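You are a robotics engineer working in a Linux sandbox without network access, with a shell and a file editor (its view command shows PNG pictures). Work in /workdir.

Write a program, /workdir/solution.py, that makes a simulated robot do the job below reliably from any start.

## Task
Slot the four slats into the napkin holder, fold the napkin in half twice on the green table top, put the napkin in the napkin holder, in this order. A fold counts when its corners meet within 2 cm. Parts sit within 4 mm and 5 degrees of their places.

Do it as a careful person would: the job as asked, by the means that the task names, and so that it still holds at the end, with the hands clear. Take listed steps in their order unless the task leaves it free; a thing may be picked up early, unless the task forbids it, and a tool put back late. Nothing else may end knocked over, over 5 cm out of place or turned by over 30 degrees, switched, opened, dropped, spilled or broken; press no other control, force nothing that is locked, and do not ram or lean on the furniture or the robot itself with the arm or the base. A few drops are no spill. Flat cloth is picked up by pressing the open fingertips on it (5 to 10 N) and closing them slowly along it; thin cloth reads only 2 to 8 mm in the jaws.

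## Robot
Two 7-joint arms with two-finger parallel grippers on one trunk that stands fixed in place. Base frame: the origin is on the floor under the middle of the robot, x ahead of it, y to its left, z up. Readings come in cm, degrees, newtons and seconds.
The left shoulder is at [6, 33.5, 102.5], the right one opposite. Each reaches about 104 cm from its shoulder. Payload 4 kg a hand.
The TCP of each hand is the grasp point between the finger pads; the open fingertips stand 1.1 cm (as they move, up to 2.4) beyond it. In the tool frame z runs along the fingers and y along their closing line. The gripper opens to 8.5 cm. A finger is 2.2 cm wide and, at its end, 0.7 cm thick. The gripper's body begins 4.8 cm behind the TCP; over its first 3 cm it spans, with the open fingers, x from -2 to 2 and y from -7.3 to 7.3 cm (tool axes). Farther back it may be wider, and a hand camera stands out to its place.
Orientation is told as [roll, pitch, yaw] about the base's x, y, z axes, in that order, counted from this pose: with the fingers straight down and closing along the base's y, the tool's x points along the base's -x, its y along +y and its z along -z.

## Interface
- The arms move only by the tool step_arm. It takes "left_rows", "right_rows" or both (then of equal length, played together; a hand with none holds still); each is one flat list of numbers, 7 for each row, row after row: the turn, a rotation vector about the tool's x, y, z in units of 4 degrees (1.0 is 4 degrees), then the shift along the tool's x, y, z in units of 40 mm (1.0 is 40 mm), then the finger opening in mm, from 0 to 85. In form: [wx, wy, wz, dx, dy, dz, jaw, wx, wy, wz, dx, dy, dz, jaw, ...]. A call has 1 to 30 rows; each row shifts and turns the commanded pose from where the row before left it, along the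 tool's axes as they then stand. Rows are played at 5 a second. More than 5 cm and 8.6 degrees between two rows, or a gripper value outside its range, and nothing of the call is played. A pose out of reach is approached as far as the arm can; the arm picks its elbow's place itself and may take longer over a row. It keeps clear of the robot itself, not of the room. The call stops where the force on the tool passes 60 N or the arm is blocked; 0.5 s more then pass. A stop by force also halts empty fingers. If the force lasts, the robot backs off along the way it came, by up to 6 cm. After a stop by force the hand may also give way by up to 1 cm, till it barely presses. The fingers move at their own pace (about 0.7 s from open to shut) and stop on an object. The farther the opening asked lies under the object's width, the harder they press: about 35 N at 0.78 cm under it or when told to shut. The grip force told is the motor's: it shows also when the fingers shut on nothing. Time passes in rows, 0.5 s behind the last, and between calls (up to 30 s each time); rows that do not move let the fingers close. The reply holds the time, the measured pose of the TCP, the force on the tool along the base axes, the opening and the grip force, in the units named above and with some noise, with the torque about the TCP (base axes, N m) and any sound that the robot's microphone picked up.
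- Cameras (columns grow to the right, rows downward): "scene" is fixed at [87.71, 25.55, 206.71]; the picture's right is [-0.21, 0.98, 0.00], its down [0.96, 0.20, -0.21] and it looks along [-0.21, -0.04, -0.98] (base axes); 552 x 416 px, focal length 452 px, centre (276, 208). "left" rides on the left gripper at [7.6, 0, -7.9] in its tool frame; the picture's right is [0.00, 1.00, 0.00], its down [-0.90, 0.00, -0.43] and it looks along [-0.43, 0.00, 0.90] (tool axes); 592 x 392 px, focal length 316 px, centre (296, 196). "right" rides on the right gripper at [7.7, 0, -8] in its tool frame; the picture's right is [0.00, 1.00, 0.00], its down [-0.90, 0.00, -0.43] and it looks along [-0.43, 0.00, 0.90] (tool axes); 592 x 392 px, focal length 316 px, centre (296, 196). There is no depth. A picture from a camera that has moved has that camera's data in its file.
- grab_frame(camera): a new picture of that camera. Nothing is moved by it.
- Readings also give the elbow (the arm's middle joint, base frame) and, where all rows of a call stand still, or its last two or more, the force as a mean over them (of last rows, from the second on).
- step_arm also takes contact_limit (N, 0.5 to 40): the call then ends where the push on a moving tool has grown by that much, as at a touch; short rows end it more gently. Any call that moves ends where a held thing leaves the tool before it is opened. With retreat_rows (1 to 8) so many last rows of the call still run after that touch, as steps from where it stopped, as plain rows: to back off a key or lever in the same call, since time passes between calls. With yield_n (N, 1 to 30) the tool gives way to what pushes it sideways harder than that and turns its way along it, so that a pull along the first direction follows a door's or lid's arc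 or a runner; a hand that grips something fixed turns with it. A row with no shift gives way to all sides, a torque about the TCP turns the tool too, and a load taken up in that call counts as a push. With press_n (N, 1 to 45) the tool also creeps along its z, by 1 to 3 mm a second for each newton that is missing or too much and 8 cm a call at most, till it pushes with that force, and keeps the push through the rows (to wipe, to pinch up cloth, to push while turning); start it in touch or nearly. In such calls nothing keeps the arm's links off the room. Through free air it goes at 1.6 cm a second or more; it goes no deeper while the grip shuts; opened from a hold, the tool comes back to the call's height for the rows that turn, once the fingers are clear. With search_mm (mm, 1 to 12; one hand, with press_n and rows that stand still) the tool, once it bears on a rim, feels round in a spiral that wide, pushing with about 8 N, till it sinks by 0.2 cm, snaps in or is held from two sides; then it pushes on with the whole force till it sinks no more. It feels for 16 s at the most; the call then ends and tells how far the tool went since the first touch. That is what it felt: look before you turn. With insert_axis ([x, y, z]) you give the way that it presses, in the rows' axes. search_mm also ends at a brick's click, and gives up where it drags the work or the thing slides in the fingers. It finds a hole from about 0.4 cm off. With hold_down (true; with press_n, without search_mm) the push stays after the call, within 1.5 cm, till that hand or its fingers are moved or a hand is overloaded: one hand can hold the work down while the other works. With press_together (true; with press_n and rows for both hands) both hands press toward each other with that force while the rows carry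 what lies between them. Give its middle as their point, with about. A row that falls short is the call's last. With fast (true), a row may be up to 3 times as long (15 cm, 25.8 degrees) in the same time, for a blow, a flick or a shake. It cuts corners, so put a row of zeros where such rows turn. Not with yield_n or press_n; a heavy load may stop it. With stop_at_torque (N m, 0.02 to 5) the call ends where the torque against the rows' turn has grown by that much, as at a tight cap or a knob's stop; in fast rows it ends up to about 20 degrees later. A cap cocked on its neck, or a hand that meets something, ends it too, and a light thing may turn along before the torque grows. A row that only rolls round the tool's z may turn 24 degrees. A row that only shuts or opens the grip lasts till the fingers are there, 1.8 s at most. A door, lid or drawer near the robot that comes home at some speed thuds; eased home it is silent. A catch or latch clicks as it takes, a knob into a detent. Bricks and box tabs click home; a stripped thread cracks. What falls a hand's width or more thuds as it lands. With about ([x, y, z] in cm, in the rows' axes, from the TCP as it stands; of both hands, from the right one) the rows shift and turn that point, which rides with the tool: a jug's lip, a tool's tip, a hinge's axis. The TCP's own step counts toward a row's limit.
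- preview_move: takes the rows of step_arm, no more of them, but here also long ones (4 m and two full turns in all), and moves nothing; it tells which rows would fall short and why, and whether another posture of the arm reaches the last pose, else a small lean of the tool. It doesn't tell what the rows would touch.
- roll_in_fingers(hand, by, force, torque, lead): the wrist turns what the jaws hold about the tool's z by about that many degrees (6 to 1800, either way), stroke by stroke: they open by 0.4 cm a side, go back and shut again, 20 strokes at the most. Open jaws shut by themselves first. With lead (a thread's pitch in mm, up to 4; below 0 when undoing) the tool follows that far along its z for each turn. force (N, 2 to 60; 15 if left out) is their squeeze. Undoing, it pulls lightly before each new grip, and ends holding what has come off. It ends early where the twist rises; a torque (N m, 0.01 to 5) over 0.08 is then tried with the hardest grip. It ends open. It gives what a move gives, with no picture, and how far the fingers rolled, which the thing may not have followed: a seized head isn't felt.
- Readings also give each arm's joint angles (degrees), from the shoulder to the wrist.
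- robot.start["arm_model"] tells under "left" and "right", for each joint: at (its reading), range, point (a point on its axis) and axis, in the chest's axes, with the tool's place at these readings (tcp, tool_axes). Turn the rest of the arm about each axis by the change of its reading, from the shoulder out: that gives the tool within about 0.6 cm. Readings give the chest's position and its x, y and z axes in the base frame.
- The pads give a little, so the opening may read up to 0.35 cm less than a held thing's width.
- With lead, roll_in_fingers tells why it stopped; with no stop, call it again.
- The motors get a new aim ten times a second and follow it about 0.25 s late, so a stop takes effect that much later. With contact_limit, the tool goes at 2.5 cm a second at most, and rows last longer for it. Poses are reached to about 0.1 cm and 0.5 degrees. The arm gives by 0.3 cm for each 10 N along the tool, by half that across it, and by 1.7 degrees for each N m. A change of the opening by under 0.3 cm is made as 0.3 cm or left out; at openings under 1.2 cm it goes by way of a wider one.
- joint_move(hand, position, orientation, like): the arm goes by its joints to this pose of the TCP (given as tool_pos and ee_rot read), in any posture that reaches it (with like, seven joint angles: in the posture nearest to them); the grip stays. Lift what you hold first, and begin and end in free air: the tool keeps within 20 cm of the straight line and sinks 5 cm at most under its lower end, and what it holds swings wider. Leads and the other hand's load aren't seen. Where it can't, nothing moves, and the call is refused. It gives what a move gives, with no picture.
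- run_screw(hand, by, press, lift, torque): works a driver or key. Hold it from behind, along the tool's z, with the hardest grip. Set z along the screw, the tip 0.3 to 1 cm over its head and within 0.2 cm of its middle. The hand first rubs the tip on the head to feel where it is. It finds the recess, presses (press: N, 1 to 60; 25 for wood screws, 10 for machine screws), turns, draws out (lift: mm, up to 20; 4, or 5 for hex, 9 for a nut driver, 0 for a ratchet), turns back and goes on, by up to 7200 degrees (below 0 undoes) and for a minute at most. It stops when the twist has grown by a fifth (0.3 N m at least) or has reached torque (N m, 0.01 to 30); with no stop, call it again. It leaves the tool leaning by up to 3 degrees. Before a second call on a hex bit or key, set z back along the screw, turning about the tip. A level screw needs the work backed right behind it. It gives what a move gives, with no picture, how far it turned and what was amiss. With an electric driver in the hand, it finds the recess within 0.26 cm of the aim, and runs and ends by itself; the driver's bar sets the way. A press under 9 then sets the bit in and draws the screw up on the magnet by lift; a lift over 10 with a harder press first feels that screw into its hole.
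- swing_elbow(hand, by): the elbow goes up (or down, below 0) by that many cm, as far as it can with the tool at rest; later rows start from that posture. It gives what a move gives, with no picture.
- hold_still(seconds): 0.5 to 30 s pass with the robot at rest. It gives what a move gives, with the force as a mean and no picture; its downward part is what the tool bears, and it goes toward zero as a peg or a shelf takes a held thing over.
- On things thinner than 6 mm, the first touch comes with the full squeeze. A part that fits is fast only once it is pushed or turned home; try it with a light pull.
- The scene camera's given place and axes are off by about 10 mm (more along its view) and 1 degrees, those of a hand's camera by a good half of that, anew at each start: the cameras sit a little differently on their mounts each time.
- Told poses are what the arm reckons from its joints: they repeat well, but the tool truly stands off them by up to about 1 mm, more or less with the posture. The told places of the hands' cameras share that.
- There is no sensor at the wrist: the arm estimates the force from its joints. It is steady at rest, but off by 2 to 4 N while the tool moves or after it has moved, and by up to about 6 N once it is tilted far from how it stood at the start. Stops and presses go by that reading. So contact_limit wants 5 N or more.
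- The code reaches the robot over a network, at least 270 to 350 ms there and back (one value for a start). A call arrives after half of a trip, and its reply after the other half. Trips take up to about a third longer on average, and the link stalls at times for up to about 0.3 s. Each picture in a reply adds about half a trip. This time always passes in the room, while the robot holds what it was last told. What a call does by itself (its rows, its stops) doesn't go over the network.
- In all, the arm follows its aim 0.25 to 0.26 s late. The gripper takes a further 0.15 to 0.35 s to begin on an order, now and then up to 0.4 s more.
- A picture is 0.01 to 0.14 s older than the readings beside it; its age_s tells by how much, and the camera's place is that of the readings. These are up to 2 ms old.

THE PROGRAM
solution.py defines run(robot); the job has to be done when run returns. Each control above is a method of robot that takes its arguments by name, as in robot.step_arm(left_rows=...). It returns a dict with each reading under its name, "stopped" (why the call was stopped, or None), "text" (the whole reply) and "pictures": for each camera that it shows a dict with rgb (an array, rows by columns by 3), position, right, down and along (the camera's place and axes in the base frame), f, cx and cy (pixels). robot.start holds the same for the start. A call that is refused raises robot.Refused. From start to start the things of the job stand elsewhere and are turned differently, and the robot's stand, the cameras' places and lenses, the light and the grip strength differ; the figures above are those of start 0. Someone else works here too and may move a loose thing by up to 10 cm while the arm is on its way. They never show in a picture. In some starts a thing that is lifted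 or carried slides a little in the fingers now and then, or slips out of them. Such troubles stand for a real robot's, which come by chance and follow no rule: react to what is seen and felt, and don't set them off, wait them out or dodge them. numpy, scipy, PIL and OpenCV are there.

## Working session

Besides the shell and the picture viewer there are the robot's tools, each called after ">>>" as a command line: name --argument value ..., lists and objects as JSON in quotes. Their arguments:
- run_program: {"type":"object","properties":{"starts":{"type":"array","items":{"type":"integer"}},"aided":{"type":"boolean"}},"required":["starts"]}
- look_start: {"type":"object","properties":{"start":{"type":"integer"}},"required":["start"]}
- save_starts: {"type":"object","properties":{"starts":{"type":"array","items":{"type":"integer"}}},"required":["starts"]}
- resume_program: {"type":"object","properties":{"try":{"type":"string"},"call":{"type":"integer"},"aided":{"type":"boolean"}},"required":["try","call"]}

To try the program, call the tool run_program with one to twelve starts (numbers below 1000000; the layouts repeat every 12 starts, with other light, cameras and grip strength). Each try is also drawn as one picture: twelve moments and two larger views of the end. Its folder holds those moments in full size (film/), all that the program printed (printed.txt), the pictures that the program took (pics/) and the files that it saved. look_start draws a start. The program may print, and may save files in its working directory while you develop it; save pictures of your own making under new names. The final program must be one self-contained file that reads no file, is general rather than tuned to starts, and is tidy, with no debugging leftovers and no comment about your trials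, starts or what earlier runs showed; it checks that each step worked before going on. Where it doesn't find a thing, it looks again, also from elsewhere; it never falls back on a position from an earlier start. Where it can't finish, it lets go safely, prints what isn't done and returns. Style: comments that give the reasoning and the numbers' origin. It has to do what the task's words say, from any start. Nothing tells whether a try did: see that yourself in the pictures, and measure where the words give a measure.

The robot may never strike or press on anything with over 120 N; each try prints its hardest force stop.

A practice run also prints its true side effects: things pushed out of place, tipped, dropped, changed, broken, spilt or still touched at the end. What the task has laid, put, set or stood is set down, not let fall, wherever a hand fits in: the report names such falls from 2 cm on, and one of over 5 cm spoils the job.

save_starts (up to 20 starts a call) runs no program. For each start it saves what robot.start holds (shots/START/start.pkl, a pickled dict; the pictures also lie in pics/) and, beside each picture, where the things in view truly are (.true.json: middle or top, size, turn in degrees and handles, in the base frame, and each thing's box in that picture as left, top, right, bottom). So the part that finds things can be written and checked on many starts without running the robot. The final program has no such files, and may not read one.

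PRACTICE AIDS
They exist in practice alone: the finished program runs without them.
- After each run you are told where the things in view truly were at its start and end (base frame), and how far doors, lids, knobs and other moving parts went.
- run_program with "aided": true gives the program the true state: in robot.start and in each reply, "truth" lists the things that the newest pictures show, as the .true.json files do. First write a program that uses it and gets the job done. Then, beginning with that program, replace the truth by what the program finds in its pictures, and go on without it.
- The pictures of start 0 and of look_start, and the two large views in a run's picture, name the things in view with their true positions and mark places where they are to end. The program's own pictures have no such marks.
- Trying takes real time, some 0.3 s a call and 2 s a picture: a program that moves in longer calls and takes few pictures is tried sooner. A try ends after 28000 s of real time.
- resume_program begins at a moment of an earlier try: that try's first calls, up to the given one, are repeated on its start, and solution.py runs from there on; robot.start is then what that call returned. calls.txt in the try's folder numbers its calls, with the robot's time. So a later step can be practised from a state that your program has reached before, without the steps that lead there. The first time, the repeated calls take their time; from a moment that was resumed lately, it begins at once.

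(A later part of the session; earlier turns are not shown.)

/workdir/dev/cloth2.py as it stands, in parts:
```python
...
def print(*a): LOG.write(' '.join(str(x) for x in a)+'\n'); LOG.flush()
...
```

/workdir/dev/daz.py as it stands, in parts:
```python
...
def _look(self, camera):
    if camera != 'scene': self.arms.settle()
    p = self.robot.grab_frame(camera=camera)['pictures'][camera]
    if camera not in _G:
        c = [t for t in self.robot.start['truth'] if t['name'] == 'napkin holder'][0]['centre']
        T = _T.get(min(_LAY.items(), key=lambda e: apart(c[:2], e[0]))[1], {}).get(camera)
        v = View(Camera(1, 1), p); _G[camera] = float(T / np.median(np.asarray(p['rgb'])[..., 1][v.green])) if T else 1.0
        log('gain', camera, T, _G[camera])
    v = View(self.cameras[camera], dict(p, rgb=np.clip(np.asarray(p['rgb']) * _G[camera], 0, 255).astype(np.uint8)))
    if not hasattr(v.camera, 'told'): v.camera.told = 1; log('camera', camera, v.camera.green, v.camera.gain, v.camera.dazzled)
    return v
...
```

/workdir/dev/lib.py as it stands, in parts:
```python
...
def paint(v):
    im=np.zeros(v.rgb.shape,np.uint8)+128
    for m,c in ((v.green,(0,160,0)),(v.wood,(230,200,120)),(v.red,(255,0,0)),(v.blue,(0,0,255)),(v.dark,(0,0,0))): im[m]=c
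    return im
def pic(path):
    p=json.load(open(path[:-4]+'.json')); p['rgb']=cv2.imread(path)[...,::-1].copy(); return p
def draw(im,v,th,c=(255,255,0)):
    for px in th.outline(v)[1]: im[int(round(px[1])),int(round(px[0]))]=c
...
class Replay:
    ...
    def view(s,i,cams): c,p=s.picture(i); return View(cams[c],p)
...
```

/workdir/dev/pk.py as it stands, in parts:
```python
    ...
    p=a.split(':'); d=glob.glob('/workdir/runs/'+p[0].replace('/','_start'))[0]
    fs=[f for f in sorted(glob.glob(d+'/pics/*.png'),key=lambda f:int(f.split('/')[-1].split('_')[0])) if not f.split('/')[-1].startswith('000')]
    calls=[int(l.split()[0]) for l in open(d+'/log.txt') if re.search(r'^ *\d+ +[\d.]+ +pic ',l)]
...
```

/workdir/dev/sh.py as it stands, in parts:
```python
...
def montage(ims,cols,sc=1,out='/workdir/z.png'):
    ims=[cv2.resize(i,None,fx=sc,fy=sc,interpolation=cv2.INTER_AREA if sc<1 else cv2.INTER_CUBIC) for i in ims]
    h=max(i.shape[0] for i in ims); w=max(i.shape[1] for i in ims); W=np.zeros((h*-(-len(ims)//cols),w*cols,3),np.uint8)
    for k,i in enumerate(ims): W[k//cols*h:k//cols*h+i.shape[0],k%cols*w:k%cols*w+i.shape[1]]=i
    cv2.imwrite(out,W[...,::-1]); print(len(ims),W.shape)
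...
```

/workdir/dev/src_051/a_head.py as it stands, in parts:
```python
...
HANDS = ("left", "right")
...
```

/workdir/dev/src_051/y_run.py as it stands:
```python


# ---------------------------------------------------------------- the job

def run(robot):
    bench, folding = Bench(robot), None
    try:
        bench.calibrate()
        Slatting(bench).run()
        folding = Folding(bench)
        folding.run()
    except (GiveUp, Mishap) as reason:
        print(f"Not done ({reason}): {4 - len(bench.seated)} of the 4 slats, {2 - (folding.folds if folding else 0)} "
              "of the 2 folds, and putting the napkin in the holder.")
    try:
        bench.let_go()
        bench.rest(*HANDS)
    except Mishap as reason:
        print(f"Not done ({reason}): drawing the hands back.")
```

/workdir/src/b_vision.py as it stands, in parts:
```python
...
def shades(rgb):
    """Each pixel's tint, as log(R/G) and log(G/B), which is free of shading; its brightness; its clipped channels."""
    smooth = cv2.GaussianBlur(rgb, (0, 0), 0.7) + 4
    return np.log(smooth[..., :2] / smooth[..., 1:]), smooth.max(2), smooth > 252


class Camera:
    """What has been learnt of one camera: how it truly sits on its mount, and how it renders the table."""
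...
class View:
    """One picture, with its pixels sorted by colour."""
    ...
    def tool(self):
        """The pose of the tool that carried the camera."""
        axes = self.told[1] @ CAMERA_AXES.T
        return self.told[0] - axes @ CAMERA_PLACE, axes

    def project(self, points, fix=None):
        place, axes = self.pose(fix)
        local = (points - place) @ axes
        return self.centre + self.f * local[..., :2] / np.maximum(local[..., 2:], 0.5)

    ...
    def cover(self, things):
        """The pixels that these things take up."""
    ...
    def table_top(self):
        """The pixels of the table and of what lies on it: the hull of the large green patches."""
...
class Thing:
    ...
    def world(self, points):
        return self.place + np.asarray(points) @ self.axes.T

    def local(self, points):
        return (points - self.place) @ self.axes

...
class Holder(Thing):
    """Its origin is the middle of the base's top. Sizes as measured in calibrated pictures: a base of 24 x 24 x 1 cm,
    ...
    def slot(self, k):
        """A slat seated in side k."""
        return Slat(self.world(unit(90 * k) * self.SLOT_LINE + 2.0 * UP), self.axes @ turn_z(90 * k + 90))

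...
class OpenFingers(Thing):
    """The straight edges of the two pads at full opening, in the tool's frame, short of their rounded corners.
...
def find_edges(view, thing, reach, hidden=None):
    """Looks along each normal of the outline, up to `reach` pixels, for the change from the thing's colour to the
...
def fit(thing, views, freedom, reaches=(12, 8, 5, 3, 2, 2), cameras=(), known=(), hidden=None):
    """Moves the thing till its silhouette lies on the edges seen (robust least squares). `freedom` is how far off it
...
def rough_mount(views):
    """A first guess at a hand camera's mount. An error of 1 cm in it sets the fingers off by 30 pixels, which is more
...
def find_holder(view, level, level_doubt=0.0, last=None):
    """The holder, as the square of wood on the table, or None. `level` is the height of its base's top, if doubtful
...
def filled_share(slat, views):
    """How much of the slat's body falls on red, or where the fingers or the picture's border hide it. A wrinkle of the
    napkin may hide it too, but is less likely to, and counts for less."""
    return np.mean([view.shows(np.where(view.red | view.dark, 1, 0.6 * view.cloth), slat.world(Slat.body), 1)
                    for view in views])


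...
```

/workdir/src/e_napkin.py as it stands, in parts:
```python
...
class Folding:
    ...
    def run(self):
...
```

```bash
cd /workdir; export OMP_NUM_THREADS=1 OPENBLAS_NUM_THREADS=1; cat > /tmp/c310.py <<'E'
exec(open('/workdir/dev/lib.py').read())
d='/workdir/runs/054_start310/pics/'
cams={k:Camera(*v) for k,v in dict(scene=(1.2,1),left=(.5,.6),right=(.5,.6)).items()}
V=lambda f: View(cams[f.split('_')[1]],pic(d+f+'.png'))
sc=V('004_scene'); r0=V('008_right')
h=find_holder(r0,75.0,4.0); print(h.place)
views=[V(f) for f in '013_right 017_right 021_right 025_right 031_left 035_left 039_left 043_left'.split()]
for v in views: h=find_holder(v,h.place[2],2.0,h) or h
for hand, own in (("right", views[:4]), ("left", views[4:])): cams[hand].fix = rough_mount(own)
holder = fit(h, views, [2, 2, 2, 0, 0, 3], (30, 22, 14, 10, 6, 4, 3, 2, 2),[cams[h] for h in HANDS], [(view, OpenFingers(*view.tool())) for view in views])
print(holder.place,holder.support)
scene=V('046_scene')
nap=np.array([[57.3, 40.2, 74.1], [56.6, 7.9, 74.1], [88.9, 6.6, 74.1], [89.5, 38.9, 74.1]])
p0=scene.project(nap)
seen = fit(holder, [scene], np.zeros(6), (40, 30, 20, 12, 8, 5, 3, 2), [cams["scene"]])
print(seen.support,seen.found,cams['scene'].fix)
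im=scene.rgb.clip(0,255).astype(np.uint8).copy(); draw(im,scene,holder,(0,0,0))
for p in scene.project(nap): im[int(round(p[1])),int(round(p[0]))]=(255,0,0)
tint,bright,clipped=shades(scene.rgb); print(clipped.mean((0,1)), clipped[scene.table_top()].mean(0))
cov=scene.cover([holder]); print('on holder',clipped[cov].mean(0))
a,b=np.moveaxis(tint-scene.camera.green,2,0)
def g(x,lo,hi): return cv2.applyColorMap(np.clip((x-lo)/(hi-lo)*255,0,255).astype(np.uint8),cv2.COLORMAP_JET)[...,::-1]
crop=lambda x: cv2.resize(x[140:320,140:400],(650,450),interpolation=cv2.INTER_NEAREST)
montage([crop(im),crop(paint(scene)),crop(g(a,-.2,.2)),crop(g(b,-.2,.2))],2)
print(scene.rgb[200:280:3,238].astype(int).tolist())
E
python /tmp/c310.py
```

```text
[71.77 -7.31 75.53]
[71.18 -7.15 75.05] [0.83 0.89 0.99 0.87 0.97 0.96 0.98 0.79 0.84 0.66 0.5  0.59 0.41 0.72 0.53 0.78]
[0.54] [205] [ 0.43 -0.07  0.21  0.17  0.74 -0.15]
[0.16 0.03 0.  ] [0.39 0.09 0.  ]
on holder [0.89 0.19 0.  ]
4 (900, 1300, 3)
[[252, 246, 189], [251, 241, 184], [255, 244, 183], [251, 238, 160], [255, 224, 147], [254, 232, 156], [255, 255, 183], [255, 252, 176], [252, 224, 150], [255, 228, 155], [255, 255, 184], [251, 231, 157], [254, 221, 148], [255, 222, 149], [255, 229, 156], [255, 244, 168], [255, 252, 180], [254, 221, 150], [255, 232, 158], [255, 254, 178], [254, 253, 177], [255, 249, 175], [255, 236, 163], [249, 218, 147], [255, 248, 176], [228, 203, 154], [252, 231, 180]]
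```

View /workdir/z.png

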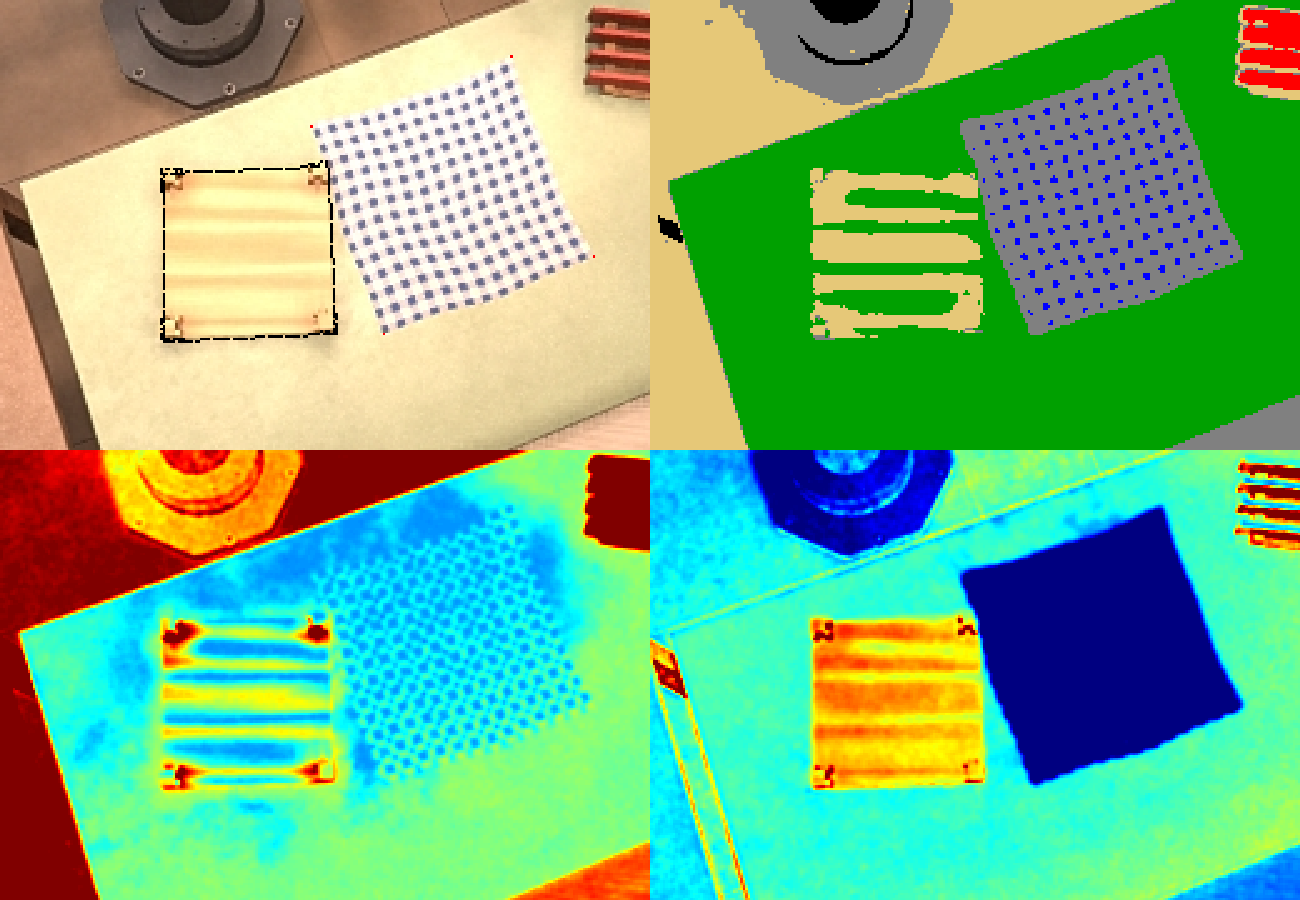

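```bash
cd /workdir; export OMP_NUM_THREADS=1 OPENBLAS_NUM_THREADS=1; cp -r src dev/src_054; cp solution.py dev/solution_054.py; ls shots | wc -l; ls shots | head -3; ls shots/100 shots/100/pics; cat shots/100/pics/000_scene.true.json | head -c 700; echo; cat dev/gain.py | head -40; cat dev/ed.py; cat /tmp/same.py
```

```text
172
0
1
10
shots/100:
pics
start.pkl

shots/100/pics:
000_left.json
000_left.png
000_left.true.json
000_right.json
000_right.png
000_right.true.json
000_scene.json
000_scene.png
000_scene.true.json
{"time_s": 0.0, "things": [{"name": "napkin holder", "centre": [71.3, -13.0, 76.1], "size": [24.0, 24.0, 4.2], "yaw": -146.0, "tilt": 0, "foot_top_z": [74.0, 78.2], "box": [83, 138, 209, 263]}, {"name": "side slat", "centre": [58.3, 53.5, 76.6], "size": [19.3, 0.9, 4.0], "yaw": -100.0, "tilt": 0, "foot_top_z": [74.6, 78.6], "box": [361, 149, 436, 171]}, {"name": "side slat", "centre": [61.7, 52.9, 76.6], "size": [19.3, 0.9, 4.0], "yaw": -100.0, "tilt": 0, "foot_top_z": [74.6, 78.6], "box": [359, 161, 434, 183]}, {"name": "side slat", "centre": [65.0, 52.3, 76.6], "size": [19.3, 0.9, 4.0], "yaw": -100.0, "tilt": 0, "foot_top_z": [74.6, 78.6], "box": [356, 173, 432, 195]}, {"name": "side slat"
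"""gain.py RUN cam:tablebrightness ... : replays a run with one camera's gain changed, compares the commanded poses"""
exec(open('/workdir/dev/lib.py').read())
import inspect,io,contextlib
LOG=[]
_f=Arms.follow
def follow(self,ways,step=4.0,**o):
    names=[f.function for f in inspect.stack(0)[1:6] if f.function not in('go','move','carry')]
    LOG.append((self.robot.i,names[0],{h:w[-1][0] for h,w in ways.items()})); return _f(self,ways,step,**o)
Arms.follow=follow
ERR=[]
def _mi(self,*a): Exception.__init__(self,*a); ERR.append((R.i,a[0]))
Mishap.__init__=_mi; GiveUp.__init__=_mi
class G(Replay):
    gain={}
    def picture(s,i):
        c,p=Replay.picture(s,i); g=s.gain.get(c,1)
        if g!=1:
            x=np.minimum(p['rgb']*float(g),255); x=x+np.random.default_rng(i).normal(0,1.0,x.shape); p['rgb']=np.clip(np.rint(x),0,255).astype(np.uint8)
        return c,p
def play(d,gain):
    global R
    LOG.clear(); ERR.clear(); R=G(d); R.gain=gain
    try:
        with contextlib.redirect_stdout(io.StringIO()): run(R)
    except (Replay.End,KeyError): pass
    return R.i,list(LOG),list(ERR)
d=sys.argv[1]; r=Replay(d); base={}
for c in ('scene','left','right'):
    i=next(i for i in r.picno if c in r.R[i][2]['pictures']); v=View(Camera(1,1),r.picture(i)[1]); base[c]=np.median(r.picture(i)[1]['rgb'][...,1][v.green])
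n0,L0,E0=play(d,{}); print(d,base,n0,len(r.R),E0,flush=True)
for a in sys.argv[2:]:
    c,b=a.split(':'); n,L,E=play(d,{c:float(b)/base[c]}); dev={}
    for (i,f,w),(j,g,u) in zip(L0,L):
        if i!=j or f!=g or set(w)!=set(u): n=min(n,i); break
        if f not in('look_at','rest'): dev[f]=max(dev.get(f,0),*(np.linalg.norm(w[h]-u[h]) for h in w))
    print(' ',a,'ok' if n==n0 else f'ENDS {n}',[e for e in E if e not in E0][:1],' '.join(f'{k}:{x:.2f}' for k,x in dev.items()),flush=True)
def sub(f,a,b):
    f='/workdir/src/'+f; s=open(f).read(); assert s.count(a)==1,(f,a,s.count(a)); open(f,'w').write(s.replace(a,b))
def between(f,a,b,new):
    f='/workdir/src/'+f; s=open(f).read(); assert s.count(a)==1,(a,s.count(a)); i=s.index(a); j=s.index(b,i); open(f,'w').write(s[:i]+new+s[j:])
A,B,C,D,E,Y='a_head.py b_vision.py c_bench.py d_slats.py e_napkin.py y_run.py'.split()
"""replays with the present source; compares the rows sent with those recorded"""
exec(open('/workdir/dev/lib.py').read())
import io,contextlib
class C(Replay):
    def __getattr__(s,name):
        g=Replay.__getattr__(s,name)
        def h(**k):
            r=g(**k); old=s.R[s.i][1]
            for key in k:
                if key.endswith('_rows') and key in old:
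                    a,b=(np.reshape(x,(-1,7))[:,3:6].sum(0)*4 for x in (k[key],old[key])); s.dev.append((round(float(np.abs(a-b).max()),2),s.i))
            return r
        return h
for d in sys.argv[1:]:
    R=C(d); R.dev=[]
    try: run(R)
    except (Replay.End,KeyError): pass
    print(d,R.i+1,len(R.R),sorted(R.dev)[-3:],flush=True)
```

View /workdir/runs/054_start309/film.png

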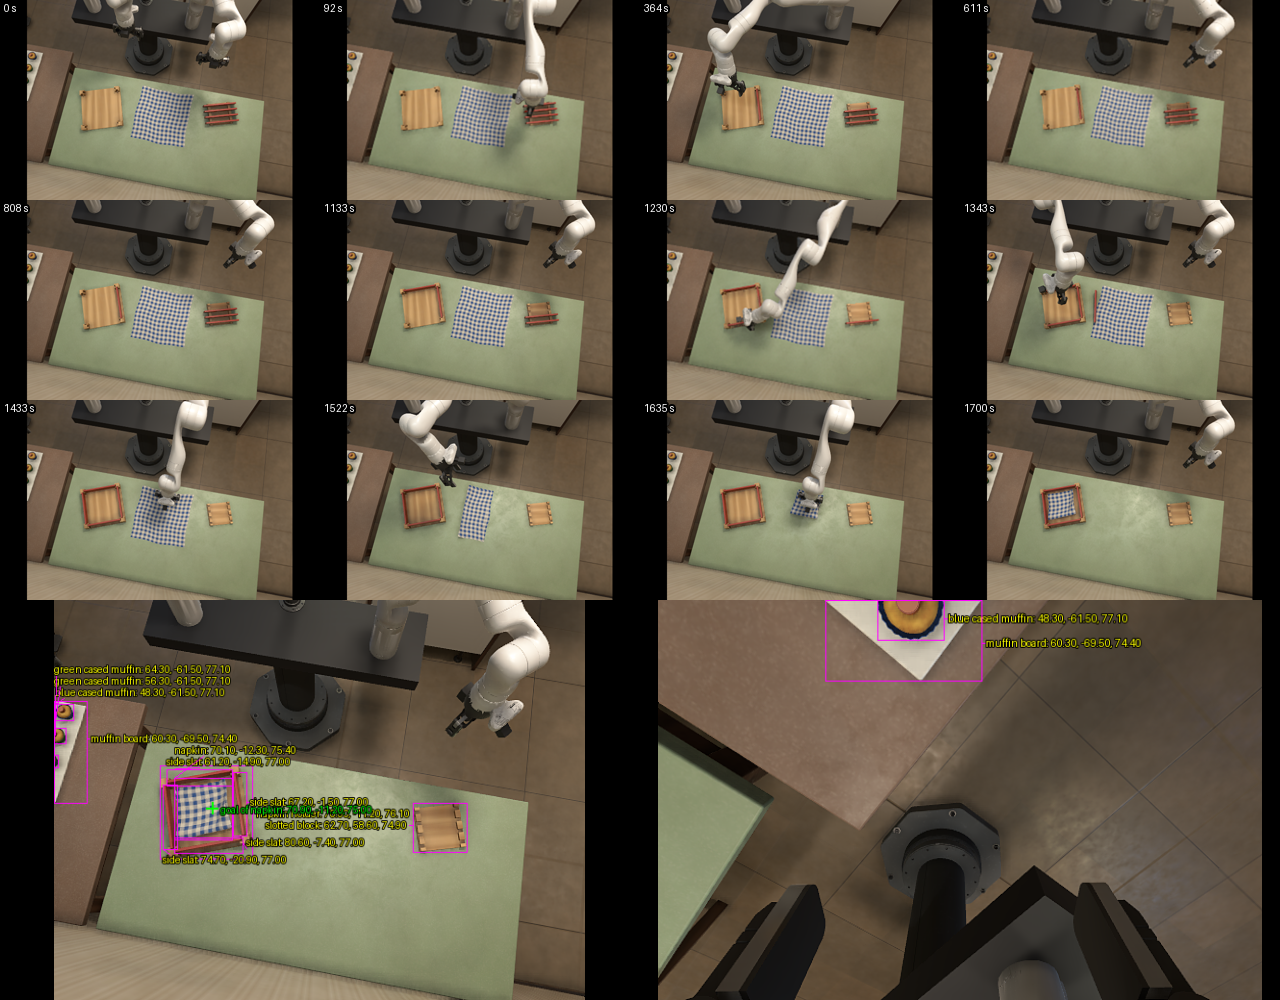

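```bash
cd /workdir; export OMP_NUM_THREADS=1 OPENBLAS_NUM_THREADS=1; cat > dev/pf.py <<'E'
"""pf.py RUN cam t0 t1 [cols] [w] [crop]: pictures of a final-build run between two robot times -> z.png"""
import sys,glob,cv2,numpy as np
d=glob.glob('/workdir/runs/'+sys.argv[1].replace('/','_start'))[0]; cam=sys.argv[2]; t0,t1=map(float,sys.argv[3:5])
cols=int(sys.argv[5]) if len(sys.argv)>5 else 6; W=int(sys.argv[6]) if len(sys.argv)>6 else 240
fs=[f for f in sorted(glob.glob(d+'/pics/*.png'),key=lambda f:int(f.split('/')[-1].split('_')[0])) if not f.split('/')[-1].startswith('000')]
calls=[(int(l.split()[0]),float(l.split()[1])) for l in open(d+'/calls.txt') if 'grab_frame' in l]
assert len(calls)==len(fs),(len(calls),len(fs))
ims=[]
for (c,t),f in zip(calls,fs):
    if t0<=t<=t1 and (cam=='all' or cam in f.split('/')[-1] or cam=='hand' and 'scene' not in f):
        im=cv2.imread(f)
        if len(sys.argv)>7: x0,y0,x1,y1=map(int,sys.argv[7].split(',')); im=im[y0:y1,x0:x1]
        im=cv2.resize(im,(W,W*2//3),interpolation=cv2.INTER_AREA); cv2.putText(im,f'{c} {t:.0f}s {f.split("_")[-1][0]}',(3,12),0,.4,(255,255,255)); ims.append(im)
print(len(ims))
while len(ims)%cols: ims.append(ims[0]*0)
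cv2.imwrite('/workdir/z.png',np.clip(np.vstack([np.hstack(ims[i:i+cols]) for i in range(0,len(ims),cols)])*1.15,0,255).astype(np.uint8))
E
python dev/pf.py 054/309 hand 360 760 8 190
```

```text
36
```

View /workdir/z.png

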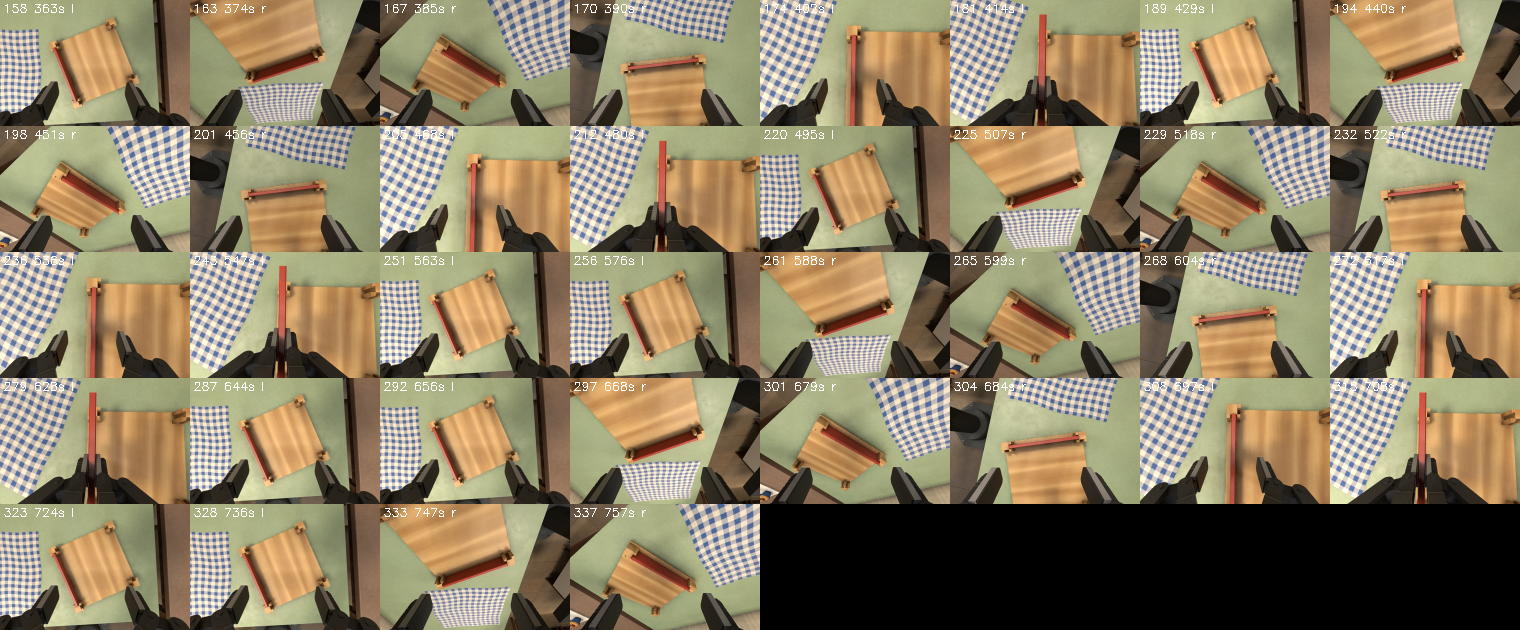

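```bash
cd /workdir; export OMP_NUM_THREADS=1 OPENBLAS_NUM_THREADS=1; cat > dev/fin.py <<'E'
exec(open('/workdir/dev/lib.py').read())
class Fin:
    def __init__(s,run):
        s.d=d=glob.glob('/workdir/runs/'+run.replace('/','_start'))[0]
        fs=[f for f in sorted(glob.glob(d+'/pics/*.png'),key=lambda f:int(f.split('/')[-1].split('_')[0])) if not f.split('/')[-1].startswith('000')]
        s.calls=[int(l.split()[0]) for l in open(d+'/calls.txt') if 'grab_frame' in l]; s.f=dict(zip(s.calls,fs))
        s.cams=cams={k:Camera(*v) for k,v in dict(scene=(1.2,1),left=(.5,.6),right=(.5,.6)).items()}
        it=iter(s.calls); h=None
        while not h: h=find_holder(s.V(next(it)),75.0,4.0)
        views=[s.V(next(it)) for _ in range(8)]
        for v in views: h=find_holder(v,h.place[2],2.0,h) or h
        for hand, own in (("right", views[:4]), ("left", views[4:])): cams[hand].fix = rough_mount(own)
        s.holder = fit(h, views, [2, 2, 2, 0, 0, 3], (30, 22, 14, 10, 6, 4, 3, 2, 2),[cams[h] for h in HANDS], [(view, OpenFingers(*view.tool())) for view in views])
        s.seen=fit(s.holder, [s.V(next(it))], np.zeros(6), (40, 30, 20, 12, 8, 5, 3, 2), [cams["scene"]])
    def cam(s,c): return s.f[c][:-4].split('_')[-1]
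    def V(s,c): return View(s.cams[s.cam(c)],pic(s.f[c]))
E
cat > /tmp/s309.py <<'E'
exec(open('/workdir/dev/fin.py').read())
F=Fin('054/309'); print(F.holder.place,[c.fix for c in F.cams.values()],[c.green for c in F.cams.values()])
h=F.holder; ims=[]
for c in (158,189,220,251,256,287,292,323,328):
    v=F.V(c); h=fit(Holder(h.place,h.axes),[v],[1,1,0,0,0,3])
    sl=[fit(h.slot(k),[v],[0.05,0.03,0.03,0,0,0],(3,2)) for k in range(4)]
    k=int(np.argmax([filled_share(s,[v]) for s in sl])); fr=fit(h.slot(k),[v],[0.3,0.3,0.3,3,1,1],(5,3,2))
    print(c,h.place,h.support,[(round(s.support[0],2),round(filled_share(s,[v]),2)) for s in sl],h.slot(k).local(fr.place),fr.support)
    if c in (158,251):
        im=v.rgb.clip(0,255).astype(np.uint8).copy(); draw(im,v,sl[k]); p=paint(v); draw(p,v,sl[k],(255,255,255))
        ims+=[cv2.resize(x[120:340,140:290],(375,550),interpolation=cv2.INTER_NEAREST) for x in (im,p)]
montage(ims,4)
E
python /tmp/s309.py
```

```text
[ 72.48 -11.86  74.74] [array([ 0.18, -0.24,  0.54,  0.31,  0.6 ,  0.15]), array([ 0.3 , -0.05, -1.61,  0.07,  0.17, -0.78]), array([ 0.29, -0.41,  0.5 , -0.03,  0.39,  0.27])] [array([-0.04,  0.25], dtype=float32), array([-0.03,  0.28], dtype=float32), array([-0.04,  0.27], dtype=float32)]
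158 [ 72.01 -11.64  74.74] [0.28] [(np.float64(0.0), np.float64(0.01)), (np.float64(0.37), np.float64(0.9)), (np.float64(0.0), np.float64(0.04)), (np.float64(0.0), np.float64(0.01))] [ 0.05  0.16 -0.24] [0.81]
189 [ 71.74 -11.48  74.74] [0.68] [(np.float64(0.0), np.float64(0.01)), (np.float64(0.34), np.float64(0.88)), (np.float64(0.0), np.float64(0.04)), (np.float64(0.0), np.float64(0.0))] [ 0.02  0.17 -0.23] [0.84]
220 [ 71.63 -11.49  74.74] [0.51] [(np.float64(0.0), np.float64(0.03)), (np.float64(0.24), np.float64(0.89)), (np.float64(0.0), np.float64(0.05)), (np.float64(0.0), np.float64(0.03))] [ 0.03  0.18 -0.25] [0.79]
251 [ 71.54 -11.44  74.74] [0.34] [(np.float64(0.0), np.float64(0.01)), (np.float64(0.25), np.float64(0.89)), (np.float64(0.0), np.float64(0.02)), (np.float64(0.0), np.float64(0.01))] [-0.05  0.19 -0.22] [0.81]
256 [ 71.42 -11.46  74.74] [0.65] [(np.float64(0.0), np.float64(0.02)), (np.float64(0.19), np.float64(0.89)), (np.float64(0.0), np.float64(0.06)), (np.float64(0.0), np.float64(0.02))] [ 0.02  0.21 -0.23] [0.82]
287 [ 71.37 -11.51  74.74] [0.47] [(np.float64(0.0), np.float64(0.02)), (np.float64(0.41), np.float64(0.9)), (np.float64(0.0), np.float64(0.03)), (np.float64(0.0), np.float64(0.01))] [ 0.06  0.18 -0.18] [0.82]
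292 [ 71.36 -11.45  74.74] [0.66] [(np.float64(0.0), np.float64(0.02)), (np.float64(0.12), np.float64(0.88)), (np.float64(0.0), np.float64(0.04)), (np.float64(0.0), np.float64(0.01))] [ 0.05  0.24 -0.2 ] [0.82]
323 [ 71.32 -11.52  74.74] [0.33] [(np.float64(0.0), np.float64(0.01)), (np.float64(0.34), np.float64(0.89)), (np.float64(0.0), np.float64(0.03)), (np.float64(0.0), np.float64(0.02))] [-0.02  0.16 -0.23] [0.79]
328 [ 71.17 -11.5   74.74] [0.68] [(np.float64(0.0), np.float64(0.01)), (np.float64(0.14), np.float64(0.89)), (np.float64(0.0), np.float64(0.06)), (np.float64(0.0), np.float64(0.01))] [-0.01  0.22 -0.25] [0.83]
4 (550, 1500, 3)
```

View /workdir/z.png

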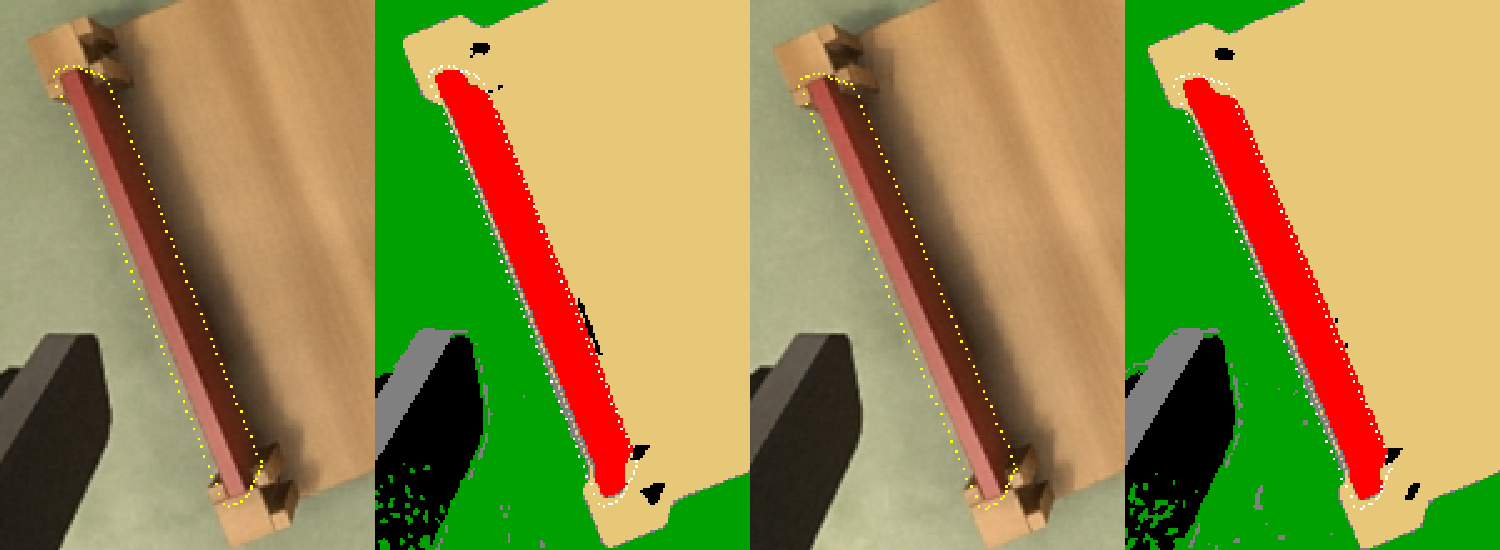

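```bash
cd /workdir; export OMP_NUM_THREADS=1 OPENBLAS_NUM_THREADS=1; cat > /tmp/s309.py <<'E'
exec(open('/workdir/dev/fin.py').read())
for run in sys.argv[1:]:
    F=Fin(run); views=[F.V(c) for c in F.calls[1:9]]
    singly=[fit(F.holder, [view], [0.2, 0.2, 0.2, 0, 0, 0.3], (4, 3, 2)) for view in views]
    print(run,F.holder.place,F.cams['left'].fix,F.cams['right'].fix,'\n  ',F.holder.support,np.array([s.support[0] for s in singly]),rough_mount(views[4:])[:3],rough_mount(views[:4])[:3],flush=True)
    if run.endswith('309'):
        ims=[]
        for v in views[4:6]:
            im=v.rgb.clip(0,255).astype(np.uint8).copy(); p=paint(v)
            for x in (im,p): draw(x,v,F.holder,(0,255,255)); draw(x,v,OpenFingers(*v.tool()),(255,0,255))
            ims+=[cv2.resize(x,(740,490),interpolation=cv2.INTER_NEAREST) for x in (im,p)]
        montage(ims,2)
E
python /tmp/s309.py 054/309 054/307 054/300 054/301 054/302 054/303 & python /tmp/s309.py 054/304 054/305 054/306 054/308 054/311; wait
```

```text
054/309 [ 72.48 -11.86  74.74] [ 0.3  -0.05 -1.61  0.07  0.17 -0.78] [ 0.29 -0.41  0.5  -0.03  0.39  0.27] 
   [0.83 0.68 0.75 0.56 0.58 0.3  0.7  0.38 0.59 0.97 0.47 0.78 0.84 0.59 0.72 0.59] [0.94 0.97 0.97 0.95 0.91 0.92 0.96 1.  ] [ 0.4  0.  -1.2] [ 0.4 -0.4  0.8]
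054/304 [ 71.24 -12.99  75.05] [ 0.77 -0.01  0.01 -0.18 -0.38  0.08] [-0.13  0.52 -0.38  0.07 -0.09 -0.66] 
   [0.97 0.97 0.98 0.93 0.94 0.93 0.99 0.97 0.72 0.56 0.78 0.72 0.22 0.78 0.72 0.75] [0.98 0.97 0.98 0.98 0.94 0.96 0.99 0.97] [0.6 0.  0. ] [0.  0.4 0. ]
4 (980, 1480, 3)
054/307 [ 74.57 -11.75  75.03] [-0.25  0.38  0.25 -0.09 -0.12 -0.14] [ 0.92 -0.21  0.56 -0.38  0.49 -0.46] 
   [0.96 0.94 0.99 0.99 0.99 0.94 0.99 0.92 0.34 0.56 0.22 0.69 0.59 0.41 0.75 0.5 ] [0.98 0.94 1.   1.   0.99 0.94 0.99 0.92] [-0.2  0.4  0.4] [ 1.  -0.2  0.8]
054/305 [64.04 -9.24 75.  ] [-0.27  0.14 -0.35  0.3   0.12 -0.85] [ 0.43  0.71 -0.7   0.38  0.07 -0.27] 
   [0.96 0.9  0.94 0.87 0.93 0.86 0.99 0.95 0.88 0.06 0.5  0.62 0.78 0.47 0.56 0.44] [0.96 0.93 0.95 0.89 0.99 0.88 0.99 0.95] [-0.2  0.  -0.4] [ 0.4  0.6 -0.4]
054/300 [ 66.52 -10.32  75.  ] [-0.2  -0.43 -0.1  -0.08  0.24 -0.43] [ 0.23  0.14  0.91 -0.14  0.01 -0.44] 
   [0.85 0.97 0.97 0.92 0.46 0.92 0.99 0.95 0.59 0.44 0.41 0.75 0.41 0.5  0.56 0.72] [0.99 0.98 0.98 0.95 0.96 0.95 1.   0.99] [-0.2 -0.4  0. ] [0.2 0.2 0.8]
054/306 [70.83 -8.48 75.05] [ 0.5  -0.13  1.07 -0.97  0.36  0.23] [-0.96  0.34  0.11  0.06 -0.26 -0.15] 
   [0.91 0.97 0.98 0.71 1.   0.96 0.99 0.98 0.62 0.72 0.72 0.5  0.44 0.75 0.44 0.97] [0.94 0.98 0.99 0.94 1.   0.97 1.   0.99] [0.6 0.  1.2] [-1.   0.2  0. ]
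054/301 [68.19 -7.47 75.05] [ 0.34 -0.06 -1.01 -0.32  0.36 -0.32] [ 0.11 -0.33 -0.94 -0.25 -0.07 -0.46] 
   [0.92 0.98 0.98 0.93 0.96 0.88 0.97 0.99 0.84 0.53 0.81 0.34 0.81 0.66 0.72 0.66] [0.98 0.99 0.99 0.94 0.98 0.88 0.97 0.99] [ 0.4  0.  -0.8] [ 0.2 -0.2 -0.8]
054/308 [66.52 -6.01 75.  ] [ 0.12  0.04 -0.62 -0.22  0.82  0.75] [-0.63  0.23 -0.17  0.26 -0.62  0.36] 
   [0.78 0.75 0.98 0.89 0.92 0.88 0.99 0.91 0.62 0.66 0.62 0.59 0.5  0.72 0.59 0.72] [0.99 0.92 1.   0.9  0.96 0.88 1.   0.91] [ 0.2  0.  -0.4] [-0.8  0.2  0. ]
054/302 [67.74 -7.46 75.07] [ 0.23  0.06  0.66  0.22  0.61 -0.43] [ 0.07  0.17 -0.05  0.27  0.58  0.25] 
   [0.98 0.94 0.99 0.89 0.98 0.94 0.99 0.95 0.69 0.34 0.47 0.59 0.5  0.66 0.59 0.84] [0.98 0.96 1.   0.9  0.98 0.94 0.99 0.95] [0.4 0.  0.8] [0.2 0.2 0. ]
054/311 [69.5  -6.23 75.03] [ 0.14 -0.57 -0.42 -0.04 -0.29  0.32] [ 0.06 -0.38 -0.41 -0.53  0.17  0.11] 
   [0.84 0.93 0.98 0.96 0.77 0.93 0.96 0.95 0.72 0.5  0.47 0.62 0.47 0.53 0.53 0.72] [0.98 0.94 0.98 0.96 0.99 0.95 0.99 0.95] [ 0.  -0.6  0. ] [ 0.  -0.2 -0.4]
054/303 [73.15 -8.32 75.  ] [-0.7  -0.04 -1.35 -0.01  0.37  0.34] [ 1.12  0.03  0.47  0.24 -0.28  0.09] 
   [0.89 0.88 0.97 0.97 0.98 0.97 0.97 0.89 0.91 0.75 0.41 1.   0.47 0.75 0.69 0.59] [0.96 0.9  0.98 0.99 0.98 0.97 0.99 0.91] [-0.6  0.  -1.6] [1.  0.  0.4]
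```

View /workdir/z.png

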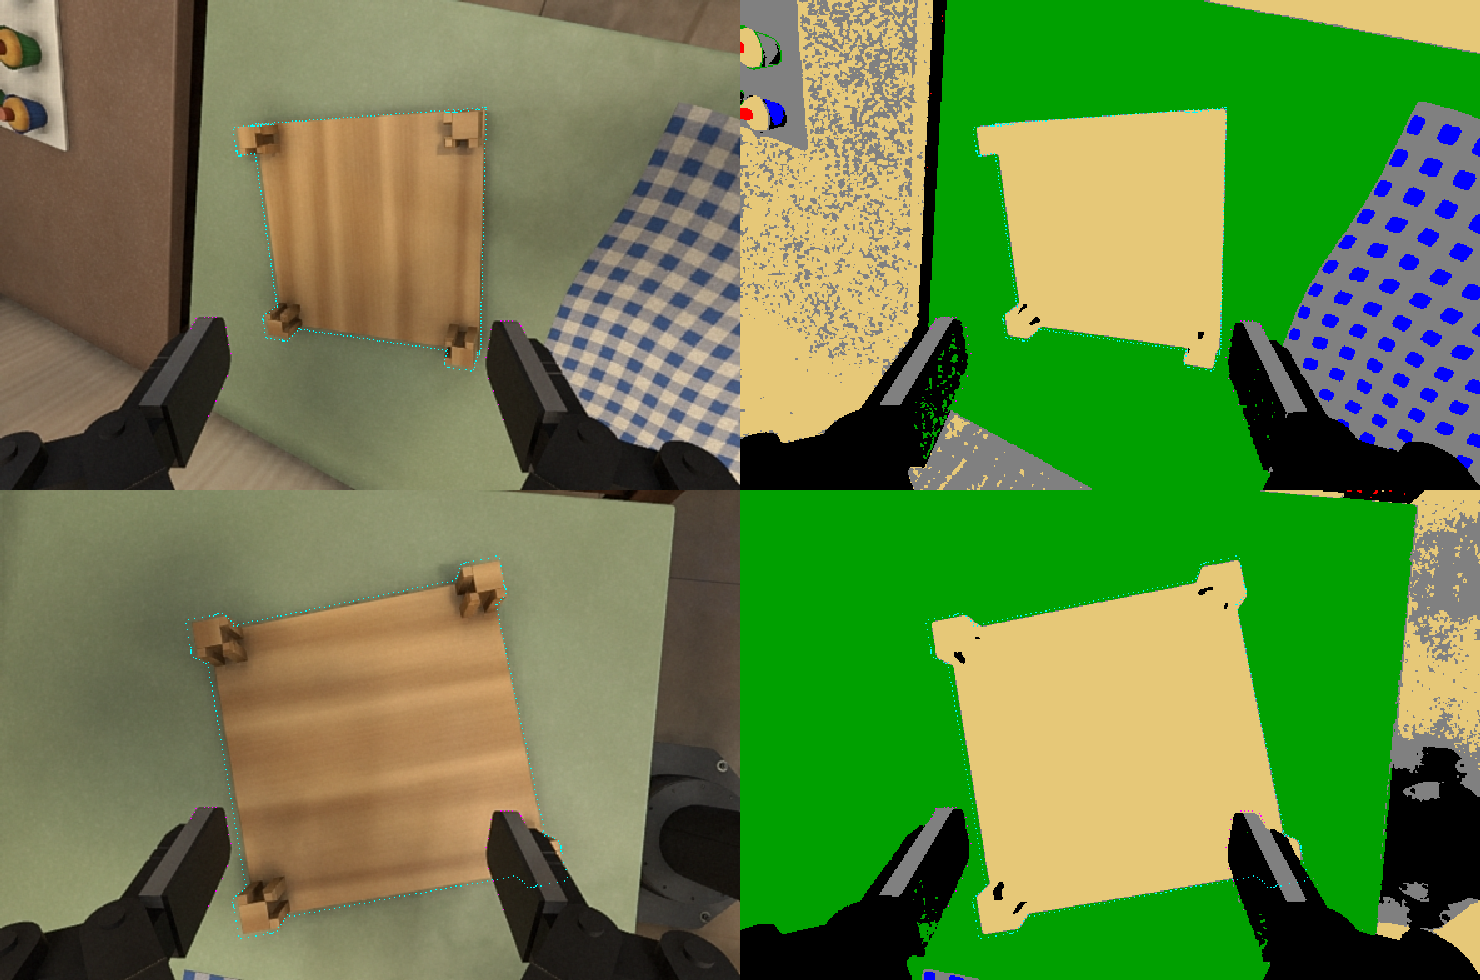

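```bash
cd /workdir; export OMP_NUM_THREADS=1 OPENBLAS_NUM_THREADS=1; cat > /tmp/s309.py <<'E'
exec(open('/workdir/dev/fin.py').read())
F=Fin('054/309'); views=[F.V(c) for c in F.calls[1:9]]; cams=F.cams; print([v.f for v in views])
def report(h):
    print(h.place,cams['left'].fix,cams['right'].fix,h.support)
def fingers(v):
    t=OpenFingers(*v.tool()); p,n,e,c=find_edges(v,t,10); err=(v.project(t.world(p))*n).sum(1)-e
    g={}
    for q,x in zip(p,err): g.setdefault((int(np.sign(q[1])),'inner' if q[0]<-1.01 else 'tip' if q[2]>.9 else 'outer' if abs(q[1])>4.9 else 'top'),[]).append(x)
    return {k:np.round(x,1).tolist() for k,x in g.items()}
for v in views[4:]: print(fingers(v))
f0=cams['left'].fix.copy()
h=fit(Holder(F.holder.place*[1,1,0]+[0,0,75.02],F.holder.axes),views,[2,2,0,0,0,3],(10,6,4,3,2,2),[cams[h] for h in HANDS],[(view, OpenFingers(*view.tool())) for view in views[:4]]); report(h)
for v in views[4:]: print(fingers(v))
ims=[]
for v in views[4:8:2]:
  for fx in (f0,cams['left'].fix.copy()):
    cams['left'].fix,keep=fx,cams['left'].fix
    im=np.clip(v.rgb*1.8,0,255).astype(np.uint8).copy(); draw(im,v,OpenFingers(*v.tool()),(255,0,255)); cams['left'].fix=keep
    ims+=[cv2.resize(np.hstack([im[240:340,130:210],im[240:340,380:460]]),(720,450),interpolation=cv2.INTER_NEAREST)]
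montage(ims,2)
E
python /tmp/s309.py
```

```text
[316.3, 316.3, 316.3, 316.3, 316.3, 316.3, 316.3, 316.3]
{(1, 'inner'): [-0.0, 0.0, 0.1, -0.0], (1, 'tip'): [0.4, 0.2, 0.0, 0.2], (1, 'outer'): [0.3, 0.2, 0.4, 0.0], (1, 'top'): [0.2, 0.3, -0.2, -0.3], (-1, 'inner'): [5.9, 0.1, 0.1], (-1, 'tip'): [0.2, 0.2, 0.0, 0.0], (-1, 'outer'): [-3.3, 0.1, 0.0], (-1, 'top'): [0.1, 0.9, -0.4, -0.5]}
{(1, 'inner'): [0.1, 0.1, 0.3], (-1, 'inner'): [0.1, 0.0, 0.0, 0.1], (-1, 'tip'): [-0.0, 0.3, 0.1, 0.1], (-1, 'outer'): [0.2, 0.3, -0.1, 0.1], (-1, 'top'): [0.0, 1.2, 0.0, -0.3]}
{(1, 'inner'): [0.1, 0.1, 0.2], (1, 'tip'): [0.2], (1, 'outer'): [0.0, 0.1, 0.2, -0.6], (-1, 'inner'): [0.2, 0.1, 0.1, 0.1], (-1, 'tip'): [0.0, -0.0, -0.1, 0.2], (-1, 'outer'): [0.1, 0.1, 0.3, 0.2], (-1, 'top'): [0.1, 0.6, -0.2, -0.1]}
{(1, 'inner'): [0.1, 0.0], (1, 'outer'): [0.2, 0.3, -0.0, -0.4], (1, 'top'): [0.2, 1.5, -0.5, -0.9], (-1, 'inner'): [0.1, 0.1, 0.1], (-1, 'outer'): [-0.0, -0.2, 0.1, -0.0], (-1, 'top'): [0.0, 1.7, -0.6, -0.6]}
[ 72.41 -11.76  75.02] [ 0.35 -0.08 -2.35 -0.14 -0.01 -0.84] [ 0.29 -0.4   0.5   0.01  0.41  0.27] [0.95 0.97 0.99 0.96 0.92 0.91 0.96 0.76 0.59 0.97 0.47 0.78]
{(1, 'inner'): [10.1, 3.5, 3.3, 4.2], (1, 'tip'): [6.1, 6.3, 6.5, 6.2], (1, 'outer'): [-4.6, -3.9, -0.5, 5.7], (1, 'top'): [3.6, 3.8, 4.6], (-1, 'inner'): [3.4, 3.2, 4.4], (-1, 'tip'): [6.8, 6.9, 7.0, 7.1], (-1, 'outer'): [-4.6, -3.8, 0.1, 5.5], (-1, 'top'): [3.9, 3.9, 4.4]}
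{(1, 'inner'): [3.7, 3.7], (-1, 'inner'): [3.4, 3.2, 3.3, 4.4], (-1, 'tip'): [6.8, 6.8, 7.0, 7.0], (-1, 'outer'): [-4.4, -3.7, 0.2, 5.6], (-1, 'top'): [4.0, 3.9, 4.4]}
{(1, 'inner'): [3.6, 3.6], (1, 'tip'): [6.5], (1, 'outer'): [-5.0], (-1, 'inner'): [3.4, 3.2, 3.2, 4.4], (-1, 'tip'): [6.6, 7.0, 6.9, 7.2], (-1, 'outer'): [-4.4, -3.6, 0.4, 5.2], (-1, 'top'): [3.9, 4.0, 4.4]}
{(1, 'outer'): [-4.8, -4.5, -0.6, 7.0], (1, 'top'): [5.5, 3.7, 5.7], (-1, 'inner'): [3.3, 3.2], (-1, 'tip'): [7.0, 7.0], (-1, 'outer'): [-4.6, -3.8, -0.2, 5.8], (-1, 'top'): [4.1, 4.4]}
4 (900, 1440, 3)
```

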